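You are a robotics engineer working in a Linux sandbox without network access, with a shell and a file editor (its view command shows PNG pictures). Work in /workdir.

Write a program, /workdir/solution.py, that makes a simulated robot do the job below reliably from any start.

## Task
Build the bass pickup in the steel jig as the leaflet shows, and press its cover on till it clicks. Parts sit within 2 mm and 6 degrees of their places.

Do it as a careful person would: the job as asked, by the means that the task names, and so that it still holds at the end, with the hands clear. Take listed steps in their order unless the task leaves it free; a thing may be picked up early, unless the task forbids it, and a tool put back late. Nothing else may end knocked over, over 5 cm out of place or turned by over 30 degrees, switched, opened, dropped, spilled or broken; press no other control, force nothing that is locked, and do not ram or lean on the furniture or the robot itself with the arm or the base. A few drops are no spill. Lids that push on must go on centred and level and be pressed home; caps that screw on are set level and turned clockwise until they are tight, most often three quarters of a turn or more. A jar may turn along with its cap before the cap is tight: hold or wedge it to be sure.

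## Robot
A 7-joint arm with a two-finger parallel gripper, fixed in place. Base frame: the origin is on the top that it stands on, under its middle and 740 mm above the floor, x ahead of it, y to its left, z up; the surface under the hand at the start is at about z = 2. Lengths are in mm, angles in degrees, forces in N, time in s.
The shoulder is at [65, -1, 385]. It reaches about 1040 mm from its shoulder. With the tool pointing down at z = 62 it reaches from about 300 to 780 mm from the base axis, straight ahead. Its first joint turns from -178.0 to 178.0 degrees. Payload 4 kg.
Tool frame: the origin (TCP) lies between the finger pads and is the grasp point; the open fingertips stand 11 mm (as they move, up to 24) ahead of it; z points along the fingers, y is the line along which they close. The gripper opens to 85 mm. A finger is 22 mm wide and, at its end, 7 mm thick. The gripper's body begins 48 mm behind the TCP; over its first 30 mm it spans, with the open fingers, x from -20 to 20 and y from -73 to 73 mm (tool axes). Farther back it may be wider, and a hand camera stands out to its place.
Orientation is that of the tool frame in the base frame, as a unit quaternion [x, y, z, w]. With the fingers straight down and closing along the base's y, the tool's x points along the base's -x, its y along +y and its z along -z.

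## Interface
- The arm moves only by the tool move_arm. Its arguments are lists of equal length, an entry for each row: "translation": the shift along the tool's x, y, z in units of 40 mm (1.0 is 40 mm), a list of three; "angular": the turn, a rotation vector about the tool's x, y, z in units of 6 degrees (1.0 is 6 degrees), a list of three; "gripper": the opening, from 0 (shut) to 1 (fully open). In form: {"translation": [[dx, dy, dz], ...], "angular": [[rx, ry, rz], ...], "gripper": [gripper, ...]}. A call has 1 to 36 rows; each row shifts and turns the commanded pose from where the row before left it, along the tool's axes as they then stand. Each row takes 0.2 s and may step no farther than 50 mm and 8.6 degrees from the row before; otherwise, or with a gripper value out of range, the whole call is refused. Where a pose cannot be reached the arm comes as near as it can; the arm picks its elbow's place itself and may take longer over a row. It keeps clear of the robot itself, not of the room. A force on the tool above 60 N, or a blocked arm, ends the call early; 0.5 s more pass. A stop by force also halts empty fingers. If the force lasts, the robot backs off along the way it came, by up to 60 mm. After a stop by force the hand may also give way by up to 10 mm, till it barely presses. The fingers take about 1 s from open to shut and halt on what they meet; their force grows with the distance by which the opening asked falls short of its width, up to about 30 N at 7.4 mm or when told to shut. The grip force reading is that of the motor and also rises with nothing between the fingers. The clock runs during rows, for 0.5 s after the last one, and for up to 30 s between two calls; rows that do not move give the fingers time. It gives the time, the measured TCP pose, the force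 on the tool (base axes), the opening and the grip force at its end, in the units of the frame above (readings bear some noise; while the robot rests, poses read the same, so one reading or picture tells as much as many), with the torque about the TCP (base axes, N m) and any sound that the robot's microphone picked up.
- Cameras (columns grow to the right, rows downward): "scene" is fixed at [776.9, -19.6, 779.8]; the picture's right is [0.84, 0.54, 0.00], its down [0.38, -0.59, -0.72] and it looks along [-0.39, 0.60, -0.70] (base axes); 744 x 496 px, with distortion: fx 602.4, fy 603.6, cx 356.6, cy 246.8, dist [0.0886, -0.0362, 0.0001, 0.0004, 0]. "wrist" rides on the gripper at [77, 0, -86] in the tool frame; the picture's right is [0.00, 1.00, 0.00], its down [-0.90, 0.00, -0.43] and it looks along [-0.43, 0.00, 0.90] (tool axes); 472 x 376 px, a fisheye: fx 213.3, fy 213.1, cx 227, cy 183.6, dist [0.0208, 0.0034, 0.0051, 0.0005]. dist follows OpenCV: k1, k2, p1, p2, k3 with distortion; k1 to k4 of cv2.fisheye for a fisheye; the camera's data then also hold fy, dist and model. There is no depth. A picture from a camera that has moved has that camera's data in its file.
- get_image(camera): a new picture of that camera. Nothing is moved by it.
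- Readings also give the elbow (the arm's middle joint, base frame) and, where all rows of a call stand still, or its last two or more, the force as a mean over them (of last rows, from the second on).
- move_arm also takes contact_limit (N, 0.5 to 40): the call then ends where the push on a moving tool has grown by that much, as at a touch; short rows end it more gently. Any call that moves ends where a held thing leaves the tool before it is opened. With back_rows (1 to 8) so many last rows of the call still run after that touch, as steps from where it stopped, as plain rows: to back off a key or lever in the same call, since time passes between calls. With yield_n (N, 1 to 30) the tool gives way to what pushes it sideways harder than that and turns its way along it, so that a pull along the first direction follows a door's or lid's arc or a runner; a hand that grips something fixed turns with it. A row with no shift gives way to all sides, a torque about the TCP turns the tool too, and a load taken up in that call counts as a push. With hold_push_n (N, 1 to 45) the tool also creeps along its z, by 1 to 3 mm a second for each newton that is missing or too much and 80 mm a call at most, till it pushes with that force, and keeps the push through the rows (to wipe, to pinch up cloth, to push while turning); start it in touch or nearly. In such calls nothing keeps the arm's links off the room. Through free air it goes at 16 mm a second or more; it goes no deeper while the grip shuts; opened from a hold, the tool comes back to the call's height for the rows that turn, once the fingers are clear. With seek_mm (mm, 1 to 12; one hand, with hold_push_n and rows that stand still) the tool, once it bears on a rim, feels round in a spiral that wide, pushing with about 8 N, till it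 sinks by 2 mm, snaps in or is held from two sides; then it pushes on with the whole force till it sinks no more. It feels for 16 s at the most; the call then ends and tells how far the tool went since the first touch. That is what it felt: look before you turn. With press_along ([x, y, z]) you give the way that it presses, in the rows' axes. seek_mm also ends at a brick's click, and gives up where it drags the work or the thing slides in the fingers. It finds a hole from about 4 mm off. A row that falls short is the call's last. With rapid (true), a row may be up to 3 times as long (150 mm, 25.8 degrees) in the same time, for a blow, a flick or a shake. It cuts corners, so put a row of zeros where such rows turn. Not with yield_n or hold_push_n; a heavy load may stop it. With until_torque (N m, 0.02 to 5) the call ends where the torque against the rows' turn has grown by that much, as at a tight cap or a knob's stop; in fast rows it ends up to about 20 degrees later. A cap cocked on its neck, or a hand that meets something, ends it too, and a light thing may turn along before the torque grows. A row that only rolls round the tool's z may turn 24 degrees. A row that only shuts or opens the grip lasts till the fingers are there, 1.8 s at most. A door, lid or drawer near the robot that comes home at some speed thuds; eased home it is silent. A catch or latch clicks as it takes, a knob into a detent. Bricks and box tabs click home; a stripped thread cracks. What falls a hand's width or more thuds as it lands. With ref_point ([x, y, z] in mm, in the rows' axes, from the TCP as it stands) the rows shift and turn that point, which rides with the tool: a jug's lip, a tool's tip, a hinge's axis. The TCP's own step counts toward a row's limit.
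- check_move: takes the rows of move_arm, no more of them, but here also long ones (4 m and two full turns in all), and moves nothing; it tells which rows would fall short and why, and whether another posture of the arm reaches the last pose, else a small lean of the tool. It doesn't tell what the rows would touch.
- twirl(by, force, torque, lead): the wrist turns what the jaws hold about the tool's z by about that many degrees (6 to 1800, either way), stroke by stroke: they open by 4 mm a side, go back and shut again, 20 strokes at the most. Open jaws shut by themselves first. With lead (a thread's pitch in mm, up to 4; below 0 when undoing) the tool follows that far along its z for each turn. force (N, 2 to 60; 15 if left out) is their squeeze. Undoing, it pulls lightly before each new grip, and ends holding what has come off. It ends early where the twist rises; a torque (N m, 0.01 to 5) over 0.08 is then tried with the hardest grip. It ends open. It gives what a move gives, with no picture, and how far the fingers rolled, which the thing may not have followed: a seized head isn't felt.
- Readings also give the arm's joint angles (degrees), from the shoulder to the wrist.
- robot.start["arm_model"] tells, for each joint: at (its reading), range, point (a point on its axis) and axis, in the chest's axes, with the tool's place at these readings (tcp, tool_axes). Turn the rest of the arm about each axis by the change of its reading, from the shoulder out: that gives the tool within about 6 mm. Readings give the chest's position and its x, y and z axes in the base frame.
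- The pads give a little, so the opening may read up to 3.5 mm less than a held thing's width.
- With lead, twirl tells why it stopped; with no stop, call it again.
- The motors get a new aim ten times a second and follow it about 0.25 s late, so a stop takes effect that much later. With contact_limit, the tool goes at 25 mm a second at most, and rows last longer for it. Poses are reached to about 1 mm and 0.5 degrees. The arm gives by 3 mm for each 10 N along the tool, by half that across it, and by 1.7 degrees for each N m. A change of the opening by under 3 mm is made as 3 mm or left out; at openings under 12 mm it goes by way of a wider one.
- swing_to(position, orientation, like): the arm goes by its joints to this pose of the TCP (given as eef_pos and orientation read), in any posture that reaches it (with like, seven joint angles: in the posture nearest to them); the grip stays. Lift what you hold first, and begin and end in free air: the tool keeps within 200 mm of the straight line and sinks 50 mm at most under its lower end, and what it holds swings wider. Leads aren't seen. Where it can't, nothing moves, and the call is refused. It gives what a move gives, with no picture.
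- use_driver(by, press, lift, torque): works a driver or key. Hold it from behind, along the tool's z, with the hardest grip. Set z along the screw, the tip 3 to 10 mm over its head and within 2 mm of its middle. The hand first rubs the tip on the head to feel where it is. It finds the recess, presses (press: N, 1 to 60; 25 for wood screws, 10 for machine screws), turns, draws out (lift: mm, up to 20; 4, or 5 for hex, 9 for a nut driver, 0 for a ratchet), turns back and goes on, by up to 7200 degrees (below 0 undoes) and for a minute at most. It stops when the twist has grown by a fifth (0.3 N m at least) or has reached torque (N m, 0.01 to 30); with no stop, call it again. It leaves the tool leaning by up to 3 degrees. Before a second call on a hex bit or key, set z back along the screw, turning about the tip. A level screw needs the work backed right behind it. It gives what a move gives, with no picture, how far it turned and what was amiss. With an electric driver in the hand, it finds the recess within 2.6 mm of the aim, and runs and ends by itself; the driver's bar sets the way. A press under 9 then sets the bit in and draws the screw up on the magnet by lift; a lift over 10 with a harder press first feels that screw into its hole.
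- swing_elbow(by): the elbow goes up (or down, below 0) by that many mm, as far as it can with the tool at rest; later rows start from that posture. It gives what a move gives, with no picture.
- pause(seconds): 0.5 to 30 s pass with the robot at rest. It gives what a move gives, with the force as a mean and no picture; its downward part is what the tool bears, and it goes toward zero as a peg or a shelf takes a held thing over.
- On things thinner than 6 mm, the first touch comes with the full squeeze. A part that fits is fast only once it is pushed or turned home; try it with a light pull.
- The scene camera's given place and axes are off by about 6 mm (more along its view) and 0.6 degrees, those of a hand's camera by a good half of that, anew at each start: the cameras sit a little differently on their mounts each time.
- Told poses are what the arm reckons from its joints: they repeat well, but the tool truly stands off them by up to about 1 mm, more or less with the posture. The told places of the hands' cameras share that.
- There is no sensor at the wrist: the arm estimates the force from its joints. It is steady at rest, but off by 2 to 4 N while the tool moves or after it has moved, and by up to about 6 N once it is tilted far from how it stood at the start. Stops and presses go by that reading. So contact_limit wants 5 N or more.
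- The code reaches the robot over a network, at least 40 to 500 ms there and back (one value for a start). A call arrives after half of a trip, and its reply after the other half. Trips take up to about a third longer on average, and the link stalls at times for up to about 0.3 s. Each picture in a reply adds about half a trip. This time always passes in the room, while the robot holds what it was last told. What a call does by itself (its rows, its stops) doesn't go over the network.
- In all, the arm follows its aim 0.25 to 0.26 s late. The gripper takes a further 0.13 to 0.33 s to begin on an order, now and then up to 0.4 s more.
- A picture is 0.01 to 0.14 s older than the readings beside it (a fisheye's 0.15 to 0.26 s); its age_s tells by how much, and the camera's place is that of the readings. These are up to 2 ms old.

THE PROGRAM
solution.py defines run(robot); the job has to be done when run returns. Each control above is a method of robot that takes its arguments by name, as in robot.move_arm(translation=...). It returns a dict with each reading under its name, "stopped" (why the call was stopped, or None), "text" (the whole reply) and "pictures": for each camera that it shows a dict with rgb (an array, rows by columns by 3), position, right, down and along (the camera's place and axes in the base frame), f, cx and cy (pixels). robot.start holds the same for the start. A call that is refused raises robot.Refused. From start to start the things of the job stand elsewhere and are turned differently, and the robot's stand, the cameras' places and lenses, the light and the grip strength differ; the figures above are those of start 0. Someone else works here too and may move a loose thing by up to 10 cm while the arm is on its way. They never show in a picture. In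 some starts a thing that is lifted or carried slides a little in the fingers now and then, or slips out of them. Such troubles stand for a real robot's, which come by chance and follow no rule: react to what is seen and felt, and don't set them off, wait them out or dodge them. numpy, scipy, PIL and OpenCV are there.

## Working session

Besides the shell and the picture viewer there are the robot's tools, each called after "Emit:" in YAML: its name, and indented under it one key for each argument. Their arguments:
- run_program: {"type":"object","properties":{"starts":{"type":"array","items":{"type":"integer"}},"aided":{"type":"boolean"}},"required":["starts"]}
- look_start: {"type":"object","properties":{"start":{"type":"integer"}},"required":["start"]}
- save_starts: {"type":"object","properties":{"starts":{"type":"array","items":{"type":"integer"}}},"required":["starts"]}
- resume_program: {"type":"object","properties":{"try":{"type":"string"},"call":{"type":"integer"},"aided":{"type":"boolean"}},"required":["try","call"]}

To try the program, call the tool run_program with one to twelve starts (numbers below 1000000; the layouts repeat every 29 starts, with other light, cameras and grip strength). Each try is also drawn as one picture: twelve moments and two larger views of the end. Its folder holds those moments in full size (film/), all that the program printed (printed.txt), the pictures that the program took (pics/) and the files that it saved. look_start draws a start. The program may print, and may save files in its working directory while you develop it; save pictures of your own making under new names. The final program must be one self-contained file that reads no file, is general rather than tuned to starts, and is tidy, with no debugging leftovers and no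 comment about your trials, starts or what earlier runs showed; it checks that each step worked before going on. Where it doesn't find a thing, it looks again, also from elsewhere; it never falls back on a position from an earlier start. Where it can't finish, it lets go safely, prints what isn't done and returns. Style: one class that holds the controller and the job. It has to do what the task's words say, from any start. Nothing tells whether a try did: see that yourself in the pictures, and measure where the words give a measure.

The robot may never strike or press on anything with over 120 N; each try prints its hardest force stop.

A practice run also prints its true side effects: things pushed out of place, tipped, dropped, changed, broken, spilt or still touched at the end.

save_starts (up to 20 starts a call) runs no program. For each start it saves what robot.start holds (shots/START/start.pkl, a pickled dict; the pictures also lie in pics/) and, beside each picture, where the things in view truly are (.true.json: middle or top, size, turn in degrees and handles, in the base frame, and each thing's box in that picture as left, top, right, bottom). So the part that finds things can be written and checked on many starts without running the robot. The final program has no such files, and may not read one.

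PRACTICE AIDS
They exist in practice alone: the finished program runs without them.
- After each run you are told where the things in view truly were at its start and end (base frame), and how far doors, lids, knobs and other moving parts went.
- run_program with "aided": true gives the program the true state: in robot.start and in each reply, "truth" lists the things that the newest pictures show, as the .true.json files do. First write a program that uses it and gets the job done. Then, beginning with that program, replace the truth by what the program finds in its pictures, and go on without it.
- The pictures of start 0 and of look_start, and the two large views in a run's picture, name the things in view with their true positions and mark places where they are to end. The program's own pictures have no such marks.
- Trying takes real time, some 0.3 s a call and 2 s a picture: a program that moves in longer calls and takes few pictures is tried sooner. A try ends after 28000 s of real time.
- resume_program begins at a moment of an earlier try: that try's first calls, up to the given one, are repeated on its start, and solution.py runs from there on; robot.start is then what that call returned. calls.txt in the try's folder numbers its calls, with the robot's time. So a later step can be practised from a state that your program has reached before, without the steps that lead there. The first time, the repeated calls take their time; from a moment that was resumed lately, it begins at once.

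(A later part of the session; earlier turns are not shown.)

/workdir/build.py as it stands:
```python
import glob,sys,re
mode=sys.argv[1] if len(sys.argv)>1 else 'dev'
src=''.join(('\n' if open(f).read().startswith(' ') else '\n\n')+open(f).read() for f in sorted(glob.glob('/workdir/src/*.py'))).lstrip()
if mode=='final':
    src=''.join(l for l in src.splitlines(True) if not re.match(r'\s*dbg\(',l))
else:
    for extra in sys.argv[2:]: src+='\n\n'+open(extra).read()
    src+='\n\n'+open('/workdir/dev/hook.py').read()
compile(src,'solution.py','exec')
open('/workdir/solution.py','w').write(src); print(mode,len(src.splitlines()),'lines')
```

```bash
cd /workdir && cat src/e_find.py src/f_plan.py
```

```text
# ---------------------------------------------------------------- finding things

def ramp(values, low, high):
    return np.clip((values - low) / (high - low), 0, 1).astype(np.float32)


def chart(origin, half_x, half_y, cell):
    """A level raster about a pose; its arrays run along x first, then along y."""
    xs, ys = np.arange(-half_x, half_x + 1, cell), np.arange(-half_y, half_y + 1, cell)
    corner = origin @ shift(xs[0], ys[0])
    points = carry(origin, grid(xs, ys, [0])).reshape(len(xs), len(ys), 3) * [1, 1, 0]
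    return SimpleNamespace(corner=corner, cell=cell, points=points)


def best_places(area, evidence, half, count, step=6):
    """The poses of the rectangles that are fullest of the evidence and clearest of it around, with their scores."""
    gap, rim = 1.5 * area.cell, 5 * area.cell
    span = np.arange(-(reach := int((np.hypot(*half[:2]) + rim) / area.cell) + 1), reach + 1) * area.cell
    offsets = grid(span, span, [0]).reshape(len(span), len(span), 3)
    best, angles = np.full(evidence.shape, -1.0), np.zeros(evidence.shape)
    for angle in range(0, 180, step):
        beyond = (np.abs(carry(turn("z", -angle), offsets))[..., :2] - half[:2]).max(axis=-1)
        inside, around = beyond < 0, (beyond > gap) & (beyond < rim)
        score = cv2.filter2D(evidence, -1, (inside / inside.sum() - around / around.sum()).astype(np.float32))
        angles[score > best], best = angle, np.maximum(best, score)
    places = []
    for _ in range(count):
        i, j = np.unravel_index(best.argmax(), best.shape)
        places.append((area.corner @ shift(i * area.cell, j * area.cell) @ turn("z", angles[i, j]), best[i, j]))
        best[np.linalg.norm(area.points - area.points[i, j], axis=-1) < 1.6 * half[1]] = -1
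    return places


def find_board(pictures):
    """The blue board's pose from pictures of any camera, or None if they show too little of it."""
    area = chart(np.eye(4), 1000, 1000, 8)
    blue, shown = np.zeros((2, *area.points.shape[:2]), bool)
    for picture in pictures:
        camera = frame(np.array([picture["right"], picture["down"], picture["along"]]).T, picture["position"])
        pixels = project(picture, carry(inverse(camera), area.points + BOARD_MIDDLE_Z * UP))
        colour = sample(cv2.GaussianBlur(picture["rgb"].astype(np.float32), (0, 0), 1.5), pixels)
        tint, seen = chroma(colour), in_picture(picture, pixels)
        blue |= seen & (tint[..., 0] > 0.2) & (np.abs(tint[..., 1]) < 0.2) & (colour[..., 2] > 60)
        shown |= seen
    (pose, score), = best_places(area, np.where(shown, blue, 0.3).astype(np.float32), SHAPES["board"].half, 1, step=3)
    if pose[:2, 0] @ pose[:2, 3] < 0:
        pose = pose @ turn("z", 180)
    return pose @ shift(z=BOARD_MIDDLE_Z) if score > 0.4 else None


def colours(view):
    """How far each pixel is grey, dark, brass, board or mat, and wood; the board in the picture sets the white."""
    rgb = cv2.GaussianBlur(view.lens["rgb"].astype(np.float32), (0, 0), 0.6)
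    tint, light = chroma(rgb), rgb.mean(axis=2)
    board = (tint[..., 0] > 0.25) & (np.abs(tint[..., 1]) < 0.17) & (light > 50)
    if board.sum() > 500:
        tint, light = tint - np.median(tint[board], axis=0) + [0.45, 0.02], light * 125 / np.median(light[board])
    blue, green = tint[..., 0], tint[..., 1]
    warm = ramp(-blue, 0.3, 0.5)
    ground = ramp(blue / 0.45 + green / 0.55, 0.35, 0.75) * (1 - warm)
    grey = 1 - ground - warm
    brass = np.maximum(ramp(green - 0.25 * blue, 0.25, 0.45) * warm, ramp(rgb[..., 1], 225, 245) * 0.7)
    wood = ramp(-blue, 0.25, 0.35) * ramp(blue, -1.0, -0.85) * ramp(-np.abs(green + 0.05), -0.17, -0.1) * ramp(light, 50, 65)
    dark = (1 - ground) * ramp(-light, -125, -95)
    return dict(grey=grey, dark=dark, light=grey * ramp(light, 95, 135), brass=brass, ground=ground, wood=wood,
                copper=ramp(-blue, 0.55, 0.85) * ramp(-green, -0.25, -0.15),
                steel=(1 - ramp(np.hypot(blue - 0.05, green), 0.12, 0.3)) * ramp(light, 60, 120))


def overhead(views, area, height, blockers=()):
    """Each colour as the views show it on a level at that height: stacks of maps, not a number where unseen."""
    points, stacks = area.points + np.multiply.outer(height, UP), {}
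    for view in views:
        pixels = project(view.lens, carry(inverse(view.tool @ view.mount), points))
        seen = in_sight(view, points, [*view.held, *blockers])
        for name, image in view.colours.items():
            stacks.setdefault(name, []).append(np.where(seen, sample(image, pixels), np.nan))
    return {name: np.array(stack) for name, stack in stacks.items()}


def mean_map(stack):
    return (np.nansum(stack, axis=0) / (np.isfinite(stack).sum(axis=0) + 0.05)).astype(np.float32)


def ground_height(board, points):
    """The height of the board's top where it lies, and of the mat under it elsewhere."""
    half = SHAPES["board"].half
    on_board = np.all(np.abs(carry(inverse(board), points)[..., :2]) < half[:2], axis=-1)
    return board[2, 3] + np.where(on_board, half[2], -half[2])


def footprint(area, part, margin):
    """The cells that lie under a part."""
    level = turn("z", -heading(part.pose[:, 0]))
    half = np.abs(level[:3, :3] @ part.pose[:3, :3]) @ SHAPES[part.look].half
    return np.all(np.abs(carry(level, area.points - part.pose[:3, 3])[..., :2]) < half[:2] + margin, axis=-1)


LOOKS = {
    "jig": ("grey", (75, 40), (3, 3, 3, 8, 8, 5)),
    "plate": ("brass", (55, 26), (6, 6, 6, 12, 12, 8)),
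    "cover": ("light", (45, 24), (6, 6, 6, 12, 12, 8)),
    "magnet": ("dark", (38, 16), (6, 6, 6, 4, 6, 8)),
    "coil": ("dark", (41, 10.4), (6, 6, 6, 8, 12, 8)),
    "lying coil": ("copper", (40, 5.3), (4, 0.3, 4, 1, 8, 2)),
    "pole": ("steel", (4.2, 4.2), (3, 3, 0.7, 3, 3, 0.01)),
    "lying pole": ("steel", (10, 3.4), (3, 3, 0.5, 0.01, 0.5, 12)),
}


def fit_loose(look, place, board, views):
    """The best fit of a part near a place on the plan, whatever it rests on: its pose and score."""
    half, spread = SHAPES[look].half, np.array(LOOKS[look][2])
    grounds = np.unique(ground_height(board, place[:3, 3] + grid((-7, 7), (-7, 7), [0])))
    top = ground_height(board, board[:3, 3])
    if "pole" in look:
        stances = [shift(z=ground + half[2]) for ground in grounds]
    elif look == "lying coil":
        stances = [shift(z=ground + half[1]) @ turn("x", 90) for ground in grounds]
    else:
        stances = [shift(z=top + half[2] + rise) for rise in (-8, 0, 8)]
        stances += [shift(z=top + half[2] + rise) @ turn(axis, angle) for rise in (-2, 5) for axis in "xy" for angle in (-12, 12)]
    flat = moved(place, -place[2, 3] * UP)
    rough = [fit(alone(look), flat @ stance, views, spread, (3, 2) if "pole" in look else (6, 4, 2.5)) for stance in stances]
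    rough.sort(key=lambda found: -found[1])
    return max((fit(alone(look), pose, views, spread, (2, 1.5, 1.5)) for pose, _ in rough[:3]), key=lambda found: found[1])


def plain_steel(look, pose, views):
    """How evenly the views show bright steel on the upper face of a pole piece."""
    face = carry(pose, grid((-2, 0, 2), (-2, 0, 2), [10]) if look == "pole" else grid(range(-7, 8, 2), (-1, 1), [1.7]))
    shares = [sample(view.colours["steel"], project(view.lens, carry(inverse(view.tool @ view.mount), face))[None]).mean()
              for view in views if in_sight(view, face, view.held).all()]
    return np.mean(shares or [0])


def find_parts(views, board, area, wanted):
    """The loose parts that the views show, at most so many of each kind as are wanted."""
    ground = ground_height(board, area.points)
    levels = {"pole": ground + 20, "lying coil": ground + 20, "lying pole": ground + 6.5, None: board[2, 3] + 15}
    maps = {name: {colour: mean_map(stack) for colour, stack in overhead(views, area, height).items()}
            for name, height in levels.items()}
    taken, parts = np.zeros(ground.shape, bool), []
    for kind in ("jig", "plate", "cover", "magnet", "coil", "pole"):
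        count, candidates = wanted.get(kind, 0), []
        for look in [look for look in LOOKS if look.endswith(kind) and count]:
            colour, half, _ = LOOKS[look]
            level = maps.get(look, maps[None])
            evidence = np.where(taken, -0.3, 0.7 * level[colour] - 0.3 * level["ground"]).astype(np.float32)
            for place, match in best_places(area, evidence, np.array(half), 2 * count + 1):
                if match > 0.35:
                    pose, score = fit_loose(look, place, board, views)
                    match *= plain_steel(look, pose, views) ** 2 if kind == "pole" else 1
                    candidates.append(SimpleNamespace(kind=kind, look=look, pose=pose, merit=match * score, match=match, score=score))
        for part in sorted(candidates, key=lambda part: -part.merit):
            if count and part.merit > 0.1 and not taken[footprint(area, part, -2)].any():
                taken |= footprint(area, part, 3)
                parts.append(part)
                count -= 1
            elif not taken[footprint(area, part, -2)].any():
                dbg('rej',part.look,round(part.match,2),round(part.score,2),part.pose[:3,3])
    return parts
# ---------------------------------------------------------------- room and paths

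def skin(blocks, spacing):
    """Points on the faces of boxes."""
    points = []
    for low, high in np.array(blocks, float):
        lattice = grid(*(np.linspace(a, b, int((b - a) / spacing) + 2) for a, b in zip(low, high)))
        points.append(lattice[np.any((lattice == low) | (lattice == high), axis=1)])
    return np.vstack(points)


SKINS = {look: skin(body.blocks, 1.5) for look, body in SHAPES.items() if look != "board"}
ROUGH_SKINS = {look: skin(body.blocks, 7.0) for look, body in SHAPES.items() if look != "board"}
HAND_BODY = np.vstack(
    [skin([((-20, -73, -78), (20, 73, -48)), ((55, -14, -112), (97, 14, -75)), ((-57, -17, -112), (-30, 17, -78))], 15)]
    + [carry(turn("z", np.arange(0, 360, 24)), [[45 if back < 200 else 62, 0, -back]])[:, 0] for back in range(92, 360, 28)])


def hand_points(*openings):
    """Points on the hand and wrist (tool frame), with the fingers at each of these openings."""
    fingers = []
    for opening in openings:
        gap, tip = opening / 2, fingertip(opening)
        fingers += [grid(np.linspace(-11, 11, 7), gap + np.array([0, 3.5, 7]), [tip]),
                    grid((-11, 11), (gap, gap + 7), tip - np.arange(4, 37, 5)),
                    grid((-8, 0, 8), [gap + 11], [tip - 6]), grid((-8, 8), [gap + 14.5], tip - np.arange(10, 30, 6))]
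        fingers += [grid((-16, 0, 16), [y], [z]) for y, z in np.linspace((gap + 18, tip - 28), (62 + gap / 4, -42), 5)]
    fingers = np.vstack(fingers)
    return np.vstack([fingers, fingers * [1, -1, 1], HAND_BODY])


def cells(area, points):
    index = np.rint(carry(inverse(area.corner), points)[..., :2] / area.cell).astype(int)
    return tuple(np.clip(index[..., axis], 0, area.points.shape[axis] - 1) for axis in (0, 1))


def clearance(area, heights, poses, points):
    """How high above a height map the lowest of the points stands, for each pose that carries them."""
    placed = carry(poses, points)
    return (placed[..., 2] - heights[cells(area, placed)]).min(axis=-1)


def hull(mask, seed):
    """The convex hull of the patch of a mask that the seed overlaps most."""
    solid = cv2.morphologyEx(mask.astype(np.uint8), cv2.MORPH_OPEN, np.ones((3, 3)))
    _, labels = cv2.connectedComponents(cv2.morphologyEx(solid, cv2.MORPH_CLOSE, np.ones((5, 5))))
    patch = labels == np.bincount(labels[seed & (labels > 0)], minlength=1).argmax()
    outline = cv2.convexHull(cv2.findNonZero(patch.astype(np.uint8)))
    return cv2.fillConvexPoly(np.zeros(mask.shape, np.uint8), outline, 1) > 0


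def suspected_heights(views, board, area, bodies):
    """How high whatever may stand that is neither bare table nor a known body: low on the mat, tall beside it."""
    ground = ground_height(board, area.points)
    maps = overhead(views, area, ground + 2, [(pose, SHAPES[look].blocks) for look, pose in bodies])
    soft, wood = (np.nan_to_num(maps[colour]).max(axis=0) > 0.7 for colour in ("ground", "wood"))
    on_board = ground > board[2, 3]
    mat, table = hull(soft, on_board), hull(soft | wood, on_board)
    inner = cv2.erode(mat.astype(np.uint8), np.ones((7, 7))) > 0
    fixtures = inner & ~soft & np.isfinite(maps["ground"]).any(axis=0)
    clutter = cv2.morphologyEx((table & ~mat & ~soft & ~wood).astype(np.uint8), cv2.MORPH_OPEN, np.ones((9, 9)))
    away = area.cell * cv2.distanceTransform((~mat).astype(np.uint8), cv2.DIST_L2, 3)
    tall = cv2.dilate(clutter, np.ones((9, 9))) * ~mat * np.clip(1.4 * (away - 60), 110, 280)
    return ground + np.maximum(8 * cv2.dilate(fixtures.astype(np.uint8), np.ones((2, 2))), tall)


def body_heights(area, bodies):
    heights = np.full(area.points.shape[:2], -50, np.float32)
    for look, pose in bodies:
        points = carry(pose, SKINS[look])
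        np.maximum.at(heights, cells(area, points), points[:, 2])
    return cv2.dilate(heights, cv2.getStructuringElement(cv2.MORPH_CROSS, (3, 3)))


def lean_and_bearing(pose):
    """Splits a tool's orientation into a lean from straight down (a rotation vector) and the camera's bearing."""
    axis = np.cross(-UP, pose[:3, 2])
    lean = unit(axis) * np.degrees(np.arctan2(np.linalg.norm(axis), -pose[2, 2]))
    return lean, heading(Rotation.from_rotvec(-lean, degrees=True).apply(pose[:3, 0]))


def line(start, end, step, angle=7.5, roll=None):
    """Tool poses in even steps to the end. Given the wrist's present roll, it never winds through its stop."""
    (lean0, bearing0), (lean1, bearing1) = lean_and_bearing(start), lean_and_bearing(end)
    swing = wrap(bearing1 - bearing0)
    if roll is not None:
        out0, out1 = heading(start[:, 3]), heading(end[:, 3])
        swing = wrap(out1 - out0) + wrap(bearing1 - out1) - roll - wrap(bearing0 - out0 - roll)
    turning = np.hypot(swing, np.linalg.norm(lean1 - lean0))
    count = int(max(np.linalg.norm(end[:3, 3] - start[:3, 3]) / step, turning / angle)) + 1
    share = np.arange(1, count + 1)[:, None] / count
    leans = Rotation.from_rotvec(lean0 + share * (lean1 - lean0), degrees=True).as_matrix()
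    return frame(leans, start[:3, 3] + share * (end[:3, 3] - start[:3, 3])) @ hand_down(bearing0 + share[:, 0] * swing)


# ---------------------------------------------------------------- grasps

GRIPS = {   # how far down its side the fingertips best take a part, and the least that will do
    "magnet": (5.0, 2.5), "plate": (6.0, 2.5), "coil": (9.0, 3.0), "lying coil": (8.0, 5.0),
    "pole": (8.0, 4.5), "lying pole": (8.5, 6.5), "cover": (10.0, 3.0),
}


def face_up(pose):
    return pose if pose[2, 2] >= 0 else pose @ turn("x", 180)


def grip_frames(part):
    """Frames of a part in which the fingers may close along y from above, each with a cost."""
    if part.look == "pole":
        return [(face_up(part.pose) @ turn("z", angle), 0) for angle in range(0, 180, 15)]
    if part.look == "lying coil":
        return [(face_up(part.pose @ turn("x", 90)), 0)]
    frames = [(face_up(part.pose), 0)]
    return frames + [(frames[0][0] @ turn("z", 90), 60)] if part.look == "coil" else frames


def grasp_choices(part, base, half):
    """Tool poses that close on a part along the base's y, the same without their roll, and their costs."""
    best = GRIPS[part.look][0]
    leans, rolls, depths = range(-30, 51, 5), (0, -4, 4, -8, 8, -12, 12), [best]
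    alongs = [x for x in (0, -6, 6, -12, 12, -20, 20, -28, 28) if x == 0 or abs(x) < half[0] - 11]
    if part.look == "pole":
        rolls = [0]
    elif part.look == "lying pole":
        leans, rolls, alongs = [-45, -40, -35, -30, 45, 50, 55, 60], (0, -8, 8), range(-9, 10)
    elif part.look == "coil":
        depths = [best, 5.5]
    side, lean, roll, along, depth = grid((0, 180), leans, rolls, alongs, depths).T
    contact = np.c_[-7 * np.clip(lean / 25, -1, 1), 0 * lean, np.full(len(lean), fingertip(2 * half[1]))]
    under = (11 - np.abs(contact[:, 0])) * np.abs(np.sin(np.radians(lean)))
    places = base @ frame(place=np.c_[along, 0 * along, half[2] - depth + under])
    hands = turn("z", side) @ turn("x", 180) @ turn("y", lean) @ frame(place=-contact)
    costs = 1.5 * np.abs(roll)
    if part.look != "lying pole":
        costs += np.where(lean < 0, 0.3, 0.15) * np.abs(lean) + 0.004 * lean ** 2 + 0.4 * np.abs(along)
    return places @ turn("x", roll) @ hands, places @ hands, costs


def approach(tools):
    """The steepest way up along which fingers slide off what stands between them."""
    return unit(UP - tools[..., :3, 1] * tools[..., 2:3, 1])


def bite(tools, base, half):
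    """How far down its sides both fingertips reach on a part."""
    corners = carry(inverse(base) @ tools, grid((-11, 11), (-half[1], half[1]), [fingertip(2 * half[1])]))
    return half[2] - corners[..., 2].reshape(-1, 2, 2).min(axis=1).max(axis=1)


def held_length(holds):
    """How much of a lying pole's axis lies between the pads, for each of its poses in the tool's frame."""
    axis = carry(holds, grid(np.arange(-9.25, 9.5, 0.5), [0], [0]))
    return 0.5 * np.sum((np.abs(axis[..., 0]) < 11) & (axis[..., 2] < fingertip(9.5)), axis=-1)
```

```bash
cd /workdir && cat src/j_job.py src/k_job.py
```

```text
# ---------------------------------------------------------------- the job

STEPS = {   # the seats in the jig's frame; how high over its seat a part first meets the others; how far it may slide home
    "magnet": ([shift(z=9)], 6, 2.5),
    "plate": ([shift(z=13.5)], 8, 1.5),
    "coil": ([shift(0, y, 21.5) for y in (-ROW_Y, ROW_Y)], 13, 6.5),
    "pole": ([shift(x, y, 22) for x, y in BORES], 16, 11),
    "cover": ([shift(z=23)], 17, 1.5),
}
TOUCH = 7.0


class PickupBuilder:
    """Moves the arm, keeps a picture of the work, and builds the pickup part by part."""

    def __init__(self, robot):
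        self.robot, self.reading, self.opening = robot, robot.start, FULL_OPENING
        model = robot.start["arm_model"]
        joints = np.array([*model["point"], model["tcp"]])
        self.shoulder = np.r_[joints[0, :2], joints[1, 2]] + robot.start["chest position"]
        self.links = np.linalg.norm(np.diff(joints[[1, 3, 5, 7]], axis=0), axis=1)
        self.mount = self.board = self.area = self.suspects = self.jig = self.held = None
        self.loose, self.built = [], alone("jig")

    # ------------------------------------------------------------ the arm

    @property
    def tool(self):
        return frame(Rotation.from_quat(self.reading["orientation"]).as_matrix(), self.reading["eef_pos"])

    def wrist(self, tools):
        return tools[..., :3, 3] - self.links[2] * tools[..., :3, 2] - self.shoulder

    def strain(self, tools):
        """How awkward tool poses are for the arm with its elbow up; infinite where it can't take them."""
        wrist, (upper, fore, _) = self.wrist(tools), self.links
        stretch = np.linalg.norm(wrist, axis=-1)
        elbow = np.arccos(np.clip((stretch ** 2 - upper ** 2 - fore ** 2) / (2 * upper * fore), -1, 1))
        pitch = np.arccos(wrist[:, 2] / stretch) - np.arctan2(fore * np.sin(elbow), upper + fore * np.cos(elbow)) + elbow
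        hand = inverse(turn("z", heading(wrist)) @ turn("y", np.degrees(pitch))) @ tools
        swivel, bend = np.abs(heading(hand[:, :, 2])), np.degrees(np.arccos(np.clip(hand[:, 2, 2], -1, 1)))
        roll = np.abs(heading(hand[:, 2] * [1, -1, 1, 1]))
        facing = np.abs(wrap(heading(tools[:, :, 0]) - heading(tools[:, :, 3])))
        cost = (0.03 * roll + 0.3 * np.maximum(roll - 90, 0) + 0.5 * np.maximum(stretch - 700, 0)
                + np.maximum(28 - bend, 0) + 0.3 * np.maximum(swivel - 80, 0))
        fine = (stretch > 270) & (stretch < 719) & (bend > 12) & (bend < 110) & (swivel < 130) & (roll < 150) & (facing < 150)
        return np.where(fine, cost, np.inf)

    def within_reach(self, tools):
        """The poses, drawn in toward the arm as far as they are out of its reach."""
        wrist = self.wrist(tools)
        excess = np.linalg.norm(wrist, axis=-1, keepdims=True) - 721
        return moved(tools, -unit(wrist * [1, 1, 0]) * np.maximum(excess, 0))

    def move(self, poses, opening=None, **options):
        """Runs a row to each pose. False if the arm was stopped on the way."""
        self.opening = self.opening if opening is None else min(opening, FULL_OPENING)
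        for first in range(0, len(poses), 36):
            stops = [self.tool, *poses[first:first + 36]]
            rows = np.array([untwist(inverse(a) @ b) for a, b in zip(stops, stops[1:])])
            self.reading = self.robot.move_arm(
                translation=(rows[:, :3] / 40).tolist(), angular=(rows[:, 3:] / 6).tolist(),
                gripper=[self.opening / FULL_OPENING] * len(rows), **options)
            dbg('  move', len(rows), stops[-1][:3, 3], untwist(inverse(stops[-1]) @ self.tool), np.int32(self.reading['joint angles']), self.reading['clock'], self.reading['grip_width'], self.reading['wrist_force'], self.reading['stopped'], [l for l in self.reading['text'].split('\n') if l.split(':')[0] not in self.reading and not l.startswith('joints allow')])
            if self.reading["stopped"]:
                return False
        return True

    def glide(self, target, step=15.0, **options):
        return self.move(line(self.tool, target, step, angle=min(step, 6)), **options)

    def settle(self, target):
        """Goes to a pose close by, and adds what is left till the joints' friction lets the tool stand on it."""
        for _ in range(4):
            error = untwist(inverse(target) @ self.tool)
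            if np.linalg.norm((self.tool - target)[:2, 3]) < 0.3 and np.abs(error).max() < 0.5:
                return
            self.glide(target)

    def grip(self, opening):
        self.move([self.tool], opening)
        return self.reading["grip_width"]

    def probe(self):
        """The points of the hand and its load that must stay clear of things."""
        points = hand_points(self.reading["grip_width"])
        if self.held:
            points = np.vstack([points, carry(self.held.hold, ROUGH_SKINS[self.held.look])])
        return points

    def travel(self, target, opening=None):
        """Up, across and down to a pose, no higher than the hand and its load need to be."""
        start, roll = self.tool, self.reading["joint angles"][6]
        across = line(start, target, 32, roll=roll)
        rise = 0.0
        if self.suspects is not None:
            points = np.vstack([self.probe(), hand_points(opening or self.opening)])
            heights = cv2.dilate(self.heights()[1], np.ones((7, 7)))
            rise = np.clip(10 - clearance(self.area, heights, line(start, target, 6, 3, roll), points).min(), 0, 130)
        path = across
        if rise > 2:
            up, over = line(start, moved(start, rise * UP), 25), moved(across, rise * UP)
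            path = np.concatenate([up, up[-1:], over, over[-1:], line(over[-1], target, 25)])
        if opening is not None and len(path) < (wait := int(abs(opening - self.reading["grip_width"]) / 15) + 2):
            path = np.concatenate([path, [target] * (wait - len(path))])
        arrived = self.move(self.within_reach(path), opening)
        return arrived and np.abs(untwist(inverse(target) @ self.tool)).max() < 5

    # ------------------------------------------------------------ seeing

    def look(self):
        view = make_view(self.robot.get_image(camera="wrist")["pictures"]["wrist"], self.reading)
        view.mount = MOUNT if self.mount is None else self.mount
        if self.held:
            view.held = [(view.tool @ self.held.hold, SHAPES[self.held.look].blocks)]
        return view

    def viewpoint(self, camera, bearing):
        """The tool pose that puts the camera at a place, leaning no more than the arm's reach asks."""
        tools = hand_down(bearing) @ turn("y", np.arange(0, 41, 5))
        tools[:, :3, 3] = camera - tools[:, :3, :3] @ MOUNT[:3, 3]
        return self.within_reach(tools[np.argmin(np.maximum(np.linalg.norm(self.wrist(tools), axis=1), 715))])

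    def bodies(self, without=None):
        """All that stands on the table as (look, pose)."""
        stack = [] if self.jig is None else [(kind, self.jig @ seat) for kind, seat in self.built]
        return stack + [(part.look, part.pose) for part in self.loose if part is not without]

    def heights(self, without=None):
        """Two height maps: of what is known to be there, and of that with what is suspected."""
        ground = cv2.dilate(ground_height(self.board, self.area.points), np.ones((2, 2)))
        firm = np.maximum(ground, body_heights(self.area, self.bodies(without)))
        return firm, np.maximum(firm, self.suspects)

    def survey(self):
        """Flies over the board and finds the jig and the loose parts."""
        views = []
        for along, across, opening in zip(range(-190, 211, 80), (-65, 65) * 3, (85, 60, 30, 55, 30, 60)):
            place = carry(self.board, [along, across, 254])
            self.travel(self.viewpoint(place, heading(self.board[:, 0])), None if self.held else opening)
            views.append(self.look())
        if self.mount is None:
            self.mount = calibrate(views)
        for view in views:
            view.mount, view.colours = self.mount, colours(view)
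        self.board, _ = fit(alone("board"), self.board, views, (15, 15, 2, 0.01, 0.01, 3), (16, 12, 8, 5, 3, 2))
        self.area = chart(self.board, 380, 320, 2)
        wanted = {kind: len(self.empty_seats(kind)) for kind in STEPS}
        found = find_parts(views, self.board, self.area, {"jig": 1, **wanted})
        self.jig = next((part.pose for part in found if part.kind == "jig"), None)
        self.loose = [part for part in found if part.kind != "jig"]
        self.suspects = suspected_heights(views, self.board, self.area, self.bodies())
        dbg('survey', [(p.look, p.pose[:3, 3], round(p.merit, 2)) for p in found])

    def empty_seats(self, kind):
        return [seat for seat in STEPS[kind][0] if not any(
            other == kind and np.linalg.norm((taken - seat)[:3, 3]) < 5 for other, taken in self.built)]

    # ------------------------------------------------------------ planning

    def placing_costs(self, tools, width, maps, most_drop):
        """For tool poses that hold a part at its goal: how much higher the hand must let go, and the cost."""
        firm, wary = maps
        points = hand_points(width, width + 5)
        drops = np.maximum(0.8 - clearance(self.area, firm, tools, points), 0)
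        intrusion = -clearance(self.area, wary, tools, points) - drops
        costs = self.strain(tools) + 1.5 * drops + np.where(intrusion > 0, 25 + 0.5 * intrusion, 0)
        return drops, np.where(drops <= most_drop, costs, np.inf)

    def plan_seating(self, kind, hold, width, maps):
        """The best way to put a held part in an empty seat: cost, seat as it is then turned, and drop."""
        turns = turn("z", np.arange(0, 360, 15 if kind == "pole" else 180))
        seats = np.concatenate([seat @ turns for seat in self.empty_seats(kind)[:1 if kind == "pole" else 2]])
        tools = self.jig @ seats @ inverse(hold)
        drops, costs = self.placing_costs(tools, width, maps, STEPS[kind][2])
        costs += 0.2 * np.degrees(np.arccos(np.clip(-tools[:, 2, 2], -1, 1)))
        best = costs.argmin()
        return costs[best], seats[best], drops[best]

    def plan_grasp(self, part, near=None):
        """The grasp that suits both where the part lies and where it goes next, or None."""
        (firm, wary), (best_bite, least_bite), choices = self.heights(part), GRIPS[part.look], []
        for base, extra in grip_frames(part):
            half = np.abs(inverse(base)[:3, :3] @ part.pose[:3, :3]).round(3) @ SHAPES[part.look].half
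            half = SHAPES["pole"].half if part.look == "pole" else half
            tools, squared, costs = grasp_choices(part, base, half)
            costs = costs + extra + self.strain(tools)
            if near is not None:
                costs += 8 * (3 - np.einsum("nij,ij->n", tools[:, :3, :3], near[:3, :3])) ** 0.5
            keep = np.argsort(costs)[:min(np.isfinite(costs).sum(), 700)]
            tools, squared, costs, width = tools[keep], squared[keep], costs[keep], 2 * half[1]
            for slack, narrow in ((13, 0), (6, 8)) if len(keep) else ():
                opening = min(width + slack, FULL_OPENING)
                points, up = hand_points(width, opening), approach(tools)
                room = [clearance(self.area, heights, tools, points) for heights in (firm, wary)]
                for rise in (np.maximum(1.2 - free, 0) / up[:, 2] for free in room):
                    raised = moved(tools, up * rise[:, None])
                    holds = inverse(moved(squared, base[:3, 2] * rise[:, None])) @ part.pose
                    depth, intrusion = bite(raised, base, half), -room[1] - rise
                    total = costs + narrow + 3 * np.maximum(best_bite - depth, 0) + np.where(intrusion > 0, 25 + 0.5 * intrusion, 0)
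                    if part.look == "lying pole":
                        total += self.righting_costs(holds)
                    total[depth < least_bite] = np.inf
                    choices += [SimpleNamespace(tool=raised[i], hold=holds[i], opening=opening, width=width, cost=total[i])
                                for i in np.argsort(total)[:40] if np.isfinite(total[i])]
        choices = sorted(choices, key=lambda grasp: grasp.cost)[:100]
        if part.look in STEPS:
            for grasp in choices:
                grasp.hold = grasp.hold if part.pose[2, 2] > 0 else grasp.hold @ turn("x", 180)
                grasp.cost += min(self.plan_seating(part.kind, grasp.hold, grasp.width, (firm, wary))[0], 60)
        return min(choices, key=lambda grasp: grasp.cost, default=None)

    @staticmethod
    def righting_costs(holds):
        """How badly each grasp of a lying pole suits standing it up by leaning the hand the other way."""
        down = holds[:, :3, 0] * np.sign(holds[:, 2:3, 0])
        foot = np.sum(holds[:, :3, 3] * down, axis=1) + 10
        drop = np.maximum((down @ hand_points(9.5, 15).T).max(axis=1) + 0.8 - foot, 0)
        length = held_length(holds)
        return np.where((drop < 5) & (length >= 4), 2 * drop + 3 * np.maximum(8 - length, 0), np.inf)

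    def plan_parking(self):
        """A tool pose that stands the held part on a free spot within easy reach, and the drop; or None."""
        look, hold, half = self.held.look, self.held.hold, SHAPES[self.held.kind].half
        stances, height, most_drop = turn("x", np.array([0])), half[2], 5
        if look == "lying pole":
            stances = turn("y", np.array([90 * np.sign(hold[2, 0])]))
        elif look == "lying coil":
            stances, height = turn("x", np.array([48, -48, 132, -132])), 12.5
        maps = self.heights()
        spots = carry(self.board, grid(range(-220, 221, 22), range(-198, 199, 22), [0]))
        spots[:, 2] = ground_height(self.board, spots) + height
        radius = np.linalg.norm((spots - self.shoulder)[:, :2], axis=1)
        yaws = turn("z", heading(self.board[:, 0]) + np.arange(0, 360, 30))
        places = (frame(place=spots[(radius > 330) & (radius < 690)])[:, None] @ yaws).reshape(-1, 4, 4)
        patch = grid(*(np.linspace(-h - 16, h + 16, int(h / 2.5) + 7) for h in half[:2]), [-height])
        floor = maps[1][cells(self.area, carry(places, patch))]
        places = places[np.abs(floor - places[:, 2:3, 3] + height).max(axis=1) < 1]
        tools = (places[:, None] @ stances).reshape(-1, 4, 4) @ inverse(hold)
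        tools = tools[(tools[:, 2, 2] < -0.45) & np.isfinite(self.strain(tools))]
        if not len(tools):
            return None
        drops, costs = self.placing_costs(tools, self.held.width, maps, most_drop)
        costs += 0.04 * np.linalg.norm(tools[:, :3, 3] - self.tool[:3, 3], axis=1)
        costs += 0.04 * np.abs(wrap(heading(tools[:, :, 0]) - heading(self.tool[:, 0])))
        best = costs.argmin()
        return (tools[best], drops[best]) if np.isfinite(costs[best]) else None
    # ------------------------------------------------------------ handling

    def sighted(self, part, view):
        """Measures a loose part anew in a close view. False if it is no longer there."""
        others = [(pose, SHAPES[look].blocks) for look, pose in self.bodies(part)]
        spread = np.minimum(LOOKS[part.look][2], (2, 2, 1, 3, 3, 3))
        pose, score = fit(alone(part.look), part.pose, [view], spread, (5, 3, 2, 1.5, 1.5), others)
        dbg(' sighted', part.look, round(score, 2), untwist(inverse(part.pose) @ pose))
        if score > 0.35:
            part.pose = pose
        return score > 0.35

    def pick(self, part):
        """Takes a loose part and lifts it. False if it was not there or not caught."""
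        grasp = self.plan_grasp(part)
        for _ in range(3):
            if grasp is None or not self.travel(moved(grasp.tool, 45 * approach(grasp.tool)), grasp.opening):
                return False
            if not self.sighted(part, self.look()):
                return False
            planned, grasp = grasp.tool, self.plan_grasp(part, grasp.tool)
            if grasp and np.abs(untwist(inverse(planned) @ grasp.tool)).max() < 16:
                break
        else:
            return False
        dbg(' grasp', untwist(inverse(part.pose @ turn('x', 180)) @ grasp.tool), grasp.opening, round(grasp.cost))
        up = approach(grasp.tool)
        above = moved(grasp.tool, (GRIPS[part.look][0] + 6) * up)
        self.glide(above, 10, opening=grasp.opening)
        self.settle(above)
        self.glide(grasp.tool, 2.5, contact_limit=TOUCH)
        if (self.tool - grasp.tool)[:3, 3] @ up < 1.5 and -4.5 < self.grip(0) - grasp.width < 2.5:
            self.loose = [other for other in self.loose if other is not part]
            self.held = SimpleNamespace(kind=part.kind, look=part.look, hold=grasp.hold, width=grasp.width)
            self.glide(self.within_reach(moved(self.tool, 25 * UP)), 6)
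            return True
        self.release(grasp.opening)
        return False

    def release(self, opening):
        self.grip(opening)
        self.held = None
        self.glide(self.within_reach(moved(self.tool, 40 * approach(self.tool))), 10)

    def holding(self):
        return self.reading["grip_width"] > self.held.width - 5

    def measure_hold(self, view):
        """Measures how the held part sits in the fingers."""
        held = self.held
        spread = (1.0, 1.0, 0.7, 3, 3, 0.01) if held.kind == "pole" else (3, 0.5, 1.5, 1.5, 4, 1.5)
        pose, score = fit(alone(held.look), view.tool @ held.hold, [view], spread, (5, 3, 2, 1.5, 1.5))
        dbg(' hold', round(score, 2), untwist(inverse(view.tool @ held.hold) @ pose))
        if score > 0.3:
            held.hold = inverse(view.tool) @ pose
            view.held = [(pose, SHAPES[held.look].blocks)]

    def measure_jig(self, views, spread=(1, 1, 0.3, 0.1, 0.1, 1)):
        pose, score = fit(self.built, self.jig, views, spread, (3, 2, 1.5, 1.5), views[0].held)
        dbg(' jig', round(score, 2), untwist(inverse(self.jig) @ pose))
        if score > 0.35:
            self.jig = pose
        return score > 0.35

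    def park(self):
        """Sets the held part down where and how it can be taken better."""
        plan = self.plan_parking()
        if plan is None:
            return False
        tool, drop = plan
        dbg(' park', tool[:3, 3], lean_and_bearing(tool), drop)
        self.travel(moved(tool, (drop + 15) * UP))
        self.glide(moved(tool, (drop or -1) * UP), 1.5, contact_limit=TOUCH)
        held, pose = self.held, self.tool @ self.held.hold
        self.release(held.width + 6)
        pose = turn("z", heading(pose[:, 0]))
        pose[:3, 3] = (tool @ held.hold)[:3, 3]
        pose[2, 3] = ground_height(self.board, pose[:3, 3]) + SHAPES[held.kind].half[2]
        self.loose.append(SimpleNamespace(kind=held.kind, look=held.kind, pose=pose))
        return True

    def seat(self):
        """Lowers the held part into its seat and lets go. False if it can't be seated as it is held."""
        held = self.held
        if held.look not in STEPS:
            return False
        cost, seat, drop = self.plan_seating(held.kind, held.hold, held.width, self.heights())
        if cost > 60:
            return False
        entry = STEPS[held.kind][1]

        def goal(height):
            return self.jig @ shift(z=height) @ seat @ inverse(held.hold)

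        self.travel(goal(entry + 14))
        for height in (entry + 3, entry + 1.5):
            view = self.look()
            self.measure_hold(view)
            self.measure_jig([view])
            self.settle(goal(height))
        drop = self.placing_costs(goal(0)[None], held.width, self.heights(), np.inf)[0][0]
        self.glide(goal(drop or -1.5), 1.2, contact_limit=TOUCH)
        dbg(' seat', held.kind, 'drop', drop, untwist(inverse(self.jig @ seat) @ self.tool @ held.hold))
        self.measure_hold(self.look())
        if held.kind == "cover":
            self.glide(goal(-12), 0.5, contact_limit=32)
            dbg(' pressed', untwist(inverse(self.jig @ seat) @ self.tool @ held.hold))
        self.release(held.width + 5.5)
        view = self.look()
        self.measure_jig([view])
        pose, score = fit(alone(held.kind), self.jig @ seat, [view], (1, 1, 0.2, 0.2, 0.2, 1), (3, 2, 1.5, 1.5))
        dbg(' seated', round(score, 2), untwist(inverse(self.jig @ seat) @ pose))
        self.built.append((held.kind, inverse(self.jig) @ pose))
        return True

    def inspect_jig(self):
        """Measures the jig closely from two sides."""
        views, outward = [], heading(self.jig[:, 3])
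        for side in (-50, 50):
            bearing = turn("z", outward + side)
            self.travel(self.viewpoint(self.jig[:3, 3] + carry(bearing, [45, 0, 150]), outward + side), 85)
            views.append(self.look())
        self.measure_jig(views, (2, 2, 2, 3, 3, 2))

    def build(self):
        self.board = find_board(self.robot.start["pictures"].values())
        self.survey()
        self.inspect_jig()
        for kind in STEPS:
            misses = 0
            while self.empty_seats(kind) and misses < 4:
                parts = [part for part in self.loose if part.kind == kind]
                dbg('STEP', kind, len(parts), self.reading['clock'])
                if not parts or not self.pick(min(parts, key=lambda part: part.look != kind)):
                    misses += 1
                    self.survey()
                elif not self.seat() and not self.park():
                    return


def run(robot):
    PickupBuilder(robot).build()
```

```bash
cd /workdir && cat dev/hook.py dev/lib.py dev/tplan.py
```

```text
import pickle as _pickle, traceback as _tb, time as _time
class _Tap:
    def __init__(s,robot):
        s._r=robot; s.Refused=robot.Refused; s.start=robot.start; s._f=open('tap.pkl','wb'); s._put('start',{},robot.start)
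    def _put(s,name,kw,reply):
        if isinstance(reply,dict):
            reply=dict(reply)
            if reply.get('pictures'): reply['pictures']={k:{**p,'rgb':cv2.imencode('.png',p['rgb'])[1]} for k,p in reply['pictures'].items()}
        _pickle.dump((name,kw,reply),s._f); s._f.flush()
    def __getattr__(s,name):
        def call(**kw):
            try: reply=getattr(s._r,name)(**kw)
            except s.Refused as e: s._put(name,kw,'REFUSED '+str(e)); raise
            s._put(name,kw,reply); return reply
        return call
_run=run
_log=None
def dbg(*a):
    print(*a,file=_log,flush=True)
def run(robot):
    global _log
    _log=open('dbg.txt','w'); np.set_printoptions(precision=2,suppress=True,linewidth=200)
    try: _run(_Tap(robot))
    except Exception: _tb.print_exc(limit=-3)
import sys,glob,pickle,os
ROOT='/workdir/'; DBG=[]
def load(upto='z'):
    src='\n\n'.join(open(f).read() for f in sorted(glob.glob(ROOT+'src/*.py')) if os.path.basename(f)[0]<=upto)
    open(ROOT+'tmp/_all.py','w').write(src)
    g={'dbg':lambda *a: DBG.append(a)}; exec(compile(src,ROOT+'tmp/_all.py','exec'),g); return g
globals().update({k:v for k,v in load().items() if not k.startswith('__')})
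NAMES={'pickup jig':'jig','bar magnet':'magnet','base plate':'plate','wound coil':'coil','pole piece':'pole','bass pickup cover':'cover','blue job board':'board'}
def true_pose(t):
    k=NAMES[t['name']]; dz={'jig':-7,'plate':-4.5,'board':-4}.get(k,0)
    return shift(*t['centre'])@turn('z',t['yaw'])@shift(0,0,dz)
def crop(view,pts_cam,box,z=6,col=(0,0,255)):
    x0,y0,x1,y1=box
    im=cv2.resize(np.ascontiguousarray(view.lens['rgb'][y0:y1,x0:x1,::-1]),None,fx=z,fy=z,interpolation=cv2.INTER_CUBIC)
    for p in project(view.lens,pts_cam): cv2.circle(im,(int((p[0]-x0+.5)*z),int((p[1]-y0+.5)*z)),1,col,-1)
    return im
def tile(ims,n):
    h=max(i.shape[0] for i in ims); w=max(i.shape[1] for i in ims)
    ims=[np.pad(i,((0,h-i.shape[0]),(0,w-i.shape[1]),(0,0))) for i in ims]
    while len(ims)%n: ims.append(ims[0]*0)
    return np.vstack([np.hstack(ims[i:i+n]) for i in range(0,len(ims),n)])
import json
def layout(s):
    things=[]
    for f in sorted(glob.glob(ROOT+f'shots/{s%29}/**/*.true.json',recursive=True)):
        for t in json.load(open(f))['things']:
            t={k:v for k,v in t.items() if k in('name','centre','size','yaw','tilt')}
            if t not in things: things.append(t)
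    return things
def true_board(things):
    m=[t for t in things if t['name']=='bar magnet'][0]
    return shift(*m['centre'][:2],6)@turn('z',m['yaw'])@shift(165,-70)
def tap(path):
    out=[]
    with open(path,'rb') as f:
        while True:
            try: n,kw,r=pickle.load(f)
            except EOFError: return out
            if isinstance(r,dict) and r.get('pictures'):
                for p in r['pictures'].values(): p['rgb']=cv2.imdecode(p['rgb'],1)
            out.append((n,kw,r))
def tap_views(path):
    vs=[]
    for i,(n,kw,r) in enumerate(tap(path)):
        if not isinstance(r,dict): continue
        if 'eef_pos' in r: last=r
        if n=='get_image' and 'wrist' in r['pictures']: vs.append(make_view(r['pictures']['wrist'],last)); vs[-1].call=i; vs[-1].truth=r.get('truth')
    return vs
def surveys(only=None):
    for d in sorted(glob.glob(ROOT+'runs/*_start*')):
        run_,s=d.split('/')[-1].split('_start'); s=int(s)
        if only and s not in only: continue
        if run_=='008': vs=[make_view(l[1],l[2]) for l in pickle.load(open(d+'/shots.pkl','rb'))[0][:6]]
        elif run_>='009' and os.path.exists(d+'/tap.pkl'): vs=tap_views(d+'/tap.pkl')[:6]
        else: continue
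        if len(vs)<6: continue
        c=d+'/mount.npy'
        if not os.path.exists(c): np.save(c,calibrate(vs))
        m=np.load(c)
        for v in vs: v.mount=m
        yield s,vs
class Fake:
    def __init__(s,start): s.start=start
def offline(s,vs):
    c=ROOT+f'tmp/job{s}.pkl'
    st=pickle.load(open(ROOT+f'shots/{s%29}/start.pkl','rb')); j=PickupBuilder(Fake(st))
    if os.path.exists(c): j.__dict__.update(pickle.load(open(c,'rb'))); return j
    it=iter(vs); j.look=lambda: next(it); j.travel=lambda *a: True; j.mount=vs[0].mount
    j.board=find_board(st['pictures'].values()); j.survey(); del j.look,j.travel
    pickle.dump({k:v for k,v in j.__dict__.items() if k in('board','area','suspects','jig','loose','mount')},open(c,'wb'))
    return j
from lib import *
import time
np.set_printoptions(precision=0,suppress=True,linewidth=200)
SEQ=['magnet','plate','coil','pole','cover']
ims=[]
for s,vs in surveys(list(map(int,sys.argv[1:]))):
    j=offline(s,vs); print(s,end=': '); tm=0
    ims.append(cv2.applyColorMap(np.clip(np.sqrt(np.maximum(j.heights()[1],0))*14,0,255).astype(np.uint8),cv2.COLORMAP_TURBO)[::2,::2])
    for kind in SEQ:
        for p in [p for p in j.loose if p.kind==kind]:
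            t=time.time(); g=j.plan_grasp(p); tm=max(tm,time.time()-t)
            if g is None: print('\n   NONE',p.look,p.pose[:3,3]); 
            else:
                lean=np.degrees(np.arccos(-g.tool[2,2])); ins=j.plan_seating(kind,g.hold,g.width,j.heights(p)) if p.look in STEPS else [np.inf]
                txt=''
                if ins[0]>60:
                    rest=j.loose; j.loose=[q for q in rest if q is not p]; j.held=SimpleNamespace(kind=kind,look=p.look,hold=g.hold,width=g.width)
                    j.reading=dict(j.reading,eef_pos=g.tool[:3,3],orientation=Rotation.from_matrix(g.tool[:3,:3]).as_quat())
                    pk=j.plan_parking(); j.loose=rest; j.held=None
                    txt=' NOPARK' if pk is None else ' park%d/%.0f'%(np.degrees(np.arccos(-pk[0][2,2])),pk[1])
                if g.cost>25 or txt: print('%s c%d l%d w%d%s'%(p.look,g.cost,lean,g.width,txt),end=' | ')
            j.built.append((kind,j.empty_seats(kind)[0])); j.loose=[q for q in j.loose if q is not p]
    print('t%.1f'%tm)
cv2.imwrite(ROOT+'tmp/a.png',tile(ims,9))
```

```bash
cd /workdir; cd dev && timeout 550 python tplan.py 29 30 44 52 2 8; cd .. && python build.py dev
```

```text
29: plate c29 l0 w52 | coil c78 l16 w20 | lying pole c2 l44 w9 park44/1 | t0.3
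30: coil c60 l15 w20 park0/0 | lying pole c7 l40 w9 park49/1 | t0.3
44: lying coil c6 l19 w13 park45/0 | t0.3
52: coil c63 l2 w20 park9/0 | cover c67 l11 w48 park4/0 | t0.3
2: plate c28 l32 w52 | coil c79 l13 w20 park4/0 | cover c62 l0 w48 | t0.2
8: plate c28 l15 w52 | coil c35 l25 w20 | coil c34 l12 w20 | lying pole c6 l34 w9 park55/2 | lying pole c31 l44 w9 park45/1 | t0.3
dev 1122 lines
```

Emit:
run_program:
  starts: [44]
  aided: true

```text
start 44: the program ran to its end; ended at 483 s after 367 calls; force stops 0; side effects: bp coil on the floor; picture: runs/010_start44/film.png
truly, at the start (base frame, mm): pickup jig middle [395.0, 530.0, 23.0], turned 90.0 degrees; bar magnet middle [295.0, 365.0, 21.0], turned 90.0 degrees; base plate middle [283.0, 530.0, 24.0], turned 90.0 degrees; wound coil middle [497.0, 631.0, 12.0], turned -89.0 degrees; wound coil middle [369.0, 653.0, 17.0], turned -12.0 degrees; pole piece middle [474.0, 513.0, 20.0], turned -164.0 degrees; pole piece middle [336.0, 516.0, 20.0], turned -26.0 degrees; pole piece middle [419.0, 415.0, 20.0], turned -39.0 degrees; pole piece middle [503.0, 411.0, 12.0], turned 55.0 degrees; pole piece middle [226.0, 447.0, 12.0], turned -37.0 degrees; pole piece middle [354.0, 272.0, 12.0], turned -107.0 degrees; pole piece middle [316.0, 452.0, 20.0], turned 9.0 degrees; pole piece middle [307.0, 424.0, 20.0], turned -104.0 degrees; bass pickup cover middle [262.0, 690.0, 18.0], turned 159.0 degrees; pick tin middle [422.0, 155.0, 30.0], turned 90.0 degrees; wax jar middle [499.0, 155.0, 25.0], turned 90.0 degrees
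truly, at the end (base frame, mm): pickup jig middle [395.0, 530.0, 23.0], turned 90.0 degrees; base plate middle [396.0, 531.0, 34.0], turned 90.0 degrees; pole piece middle [406.0, 559.0, 38.0], turned -110.0 degrees; pole piece middle [385.0, 502.0, 38.0], turned -12.0 degrees; pole piece middle [407.0, 539.0, 38.0], turned 19.0 degrees; pole piece middle [407.0, 502.0, 38.0], turned -41.0 degrees; pole piece middle [385.0, 559.0, 38.0], turned -56.0 degrees; pole piece middle [385.0, 540.0, 38.0], turned -74.0 degrees; pole piece middle [385.0, 521.0, 38.0], turned 26.0 degrees; pole piece middle [407.0, 521.0, 38.0], turned -109.0 degrees; bass pickup cover middle [396.0, 531.0, 38.0], turned 90.0 degrees; blue job board middle [365.0, 530.0, 10.0], turned 90.0 degrees; polish bottle middle [430.0, 230.0, 52.0], turned 90.0 degrees; fret oil bottle middle [499.0, 230.0, 43.0], turned 90.0 degrees; pick tin middle [422.0, 155.0, 30.0], turned 90.0 degrees; orange duster middle [280.0, 168.0, 22.0], its own corners [[231.0, 136.0, 1.0], [205.0, 208.0, 3.0], [325.0, 138.0, 31.0], [345.0, 95.0, 1.0]], 20% lying open
```

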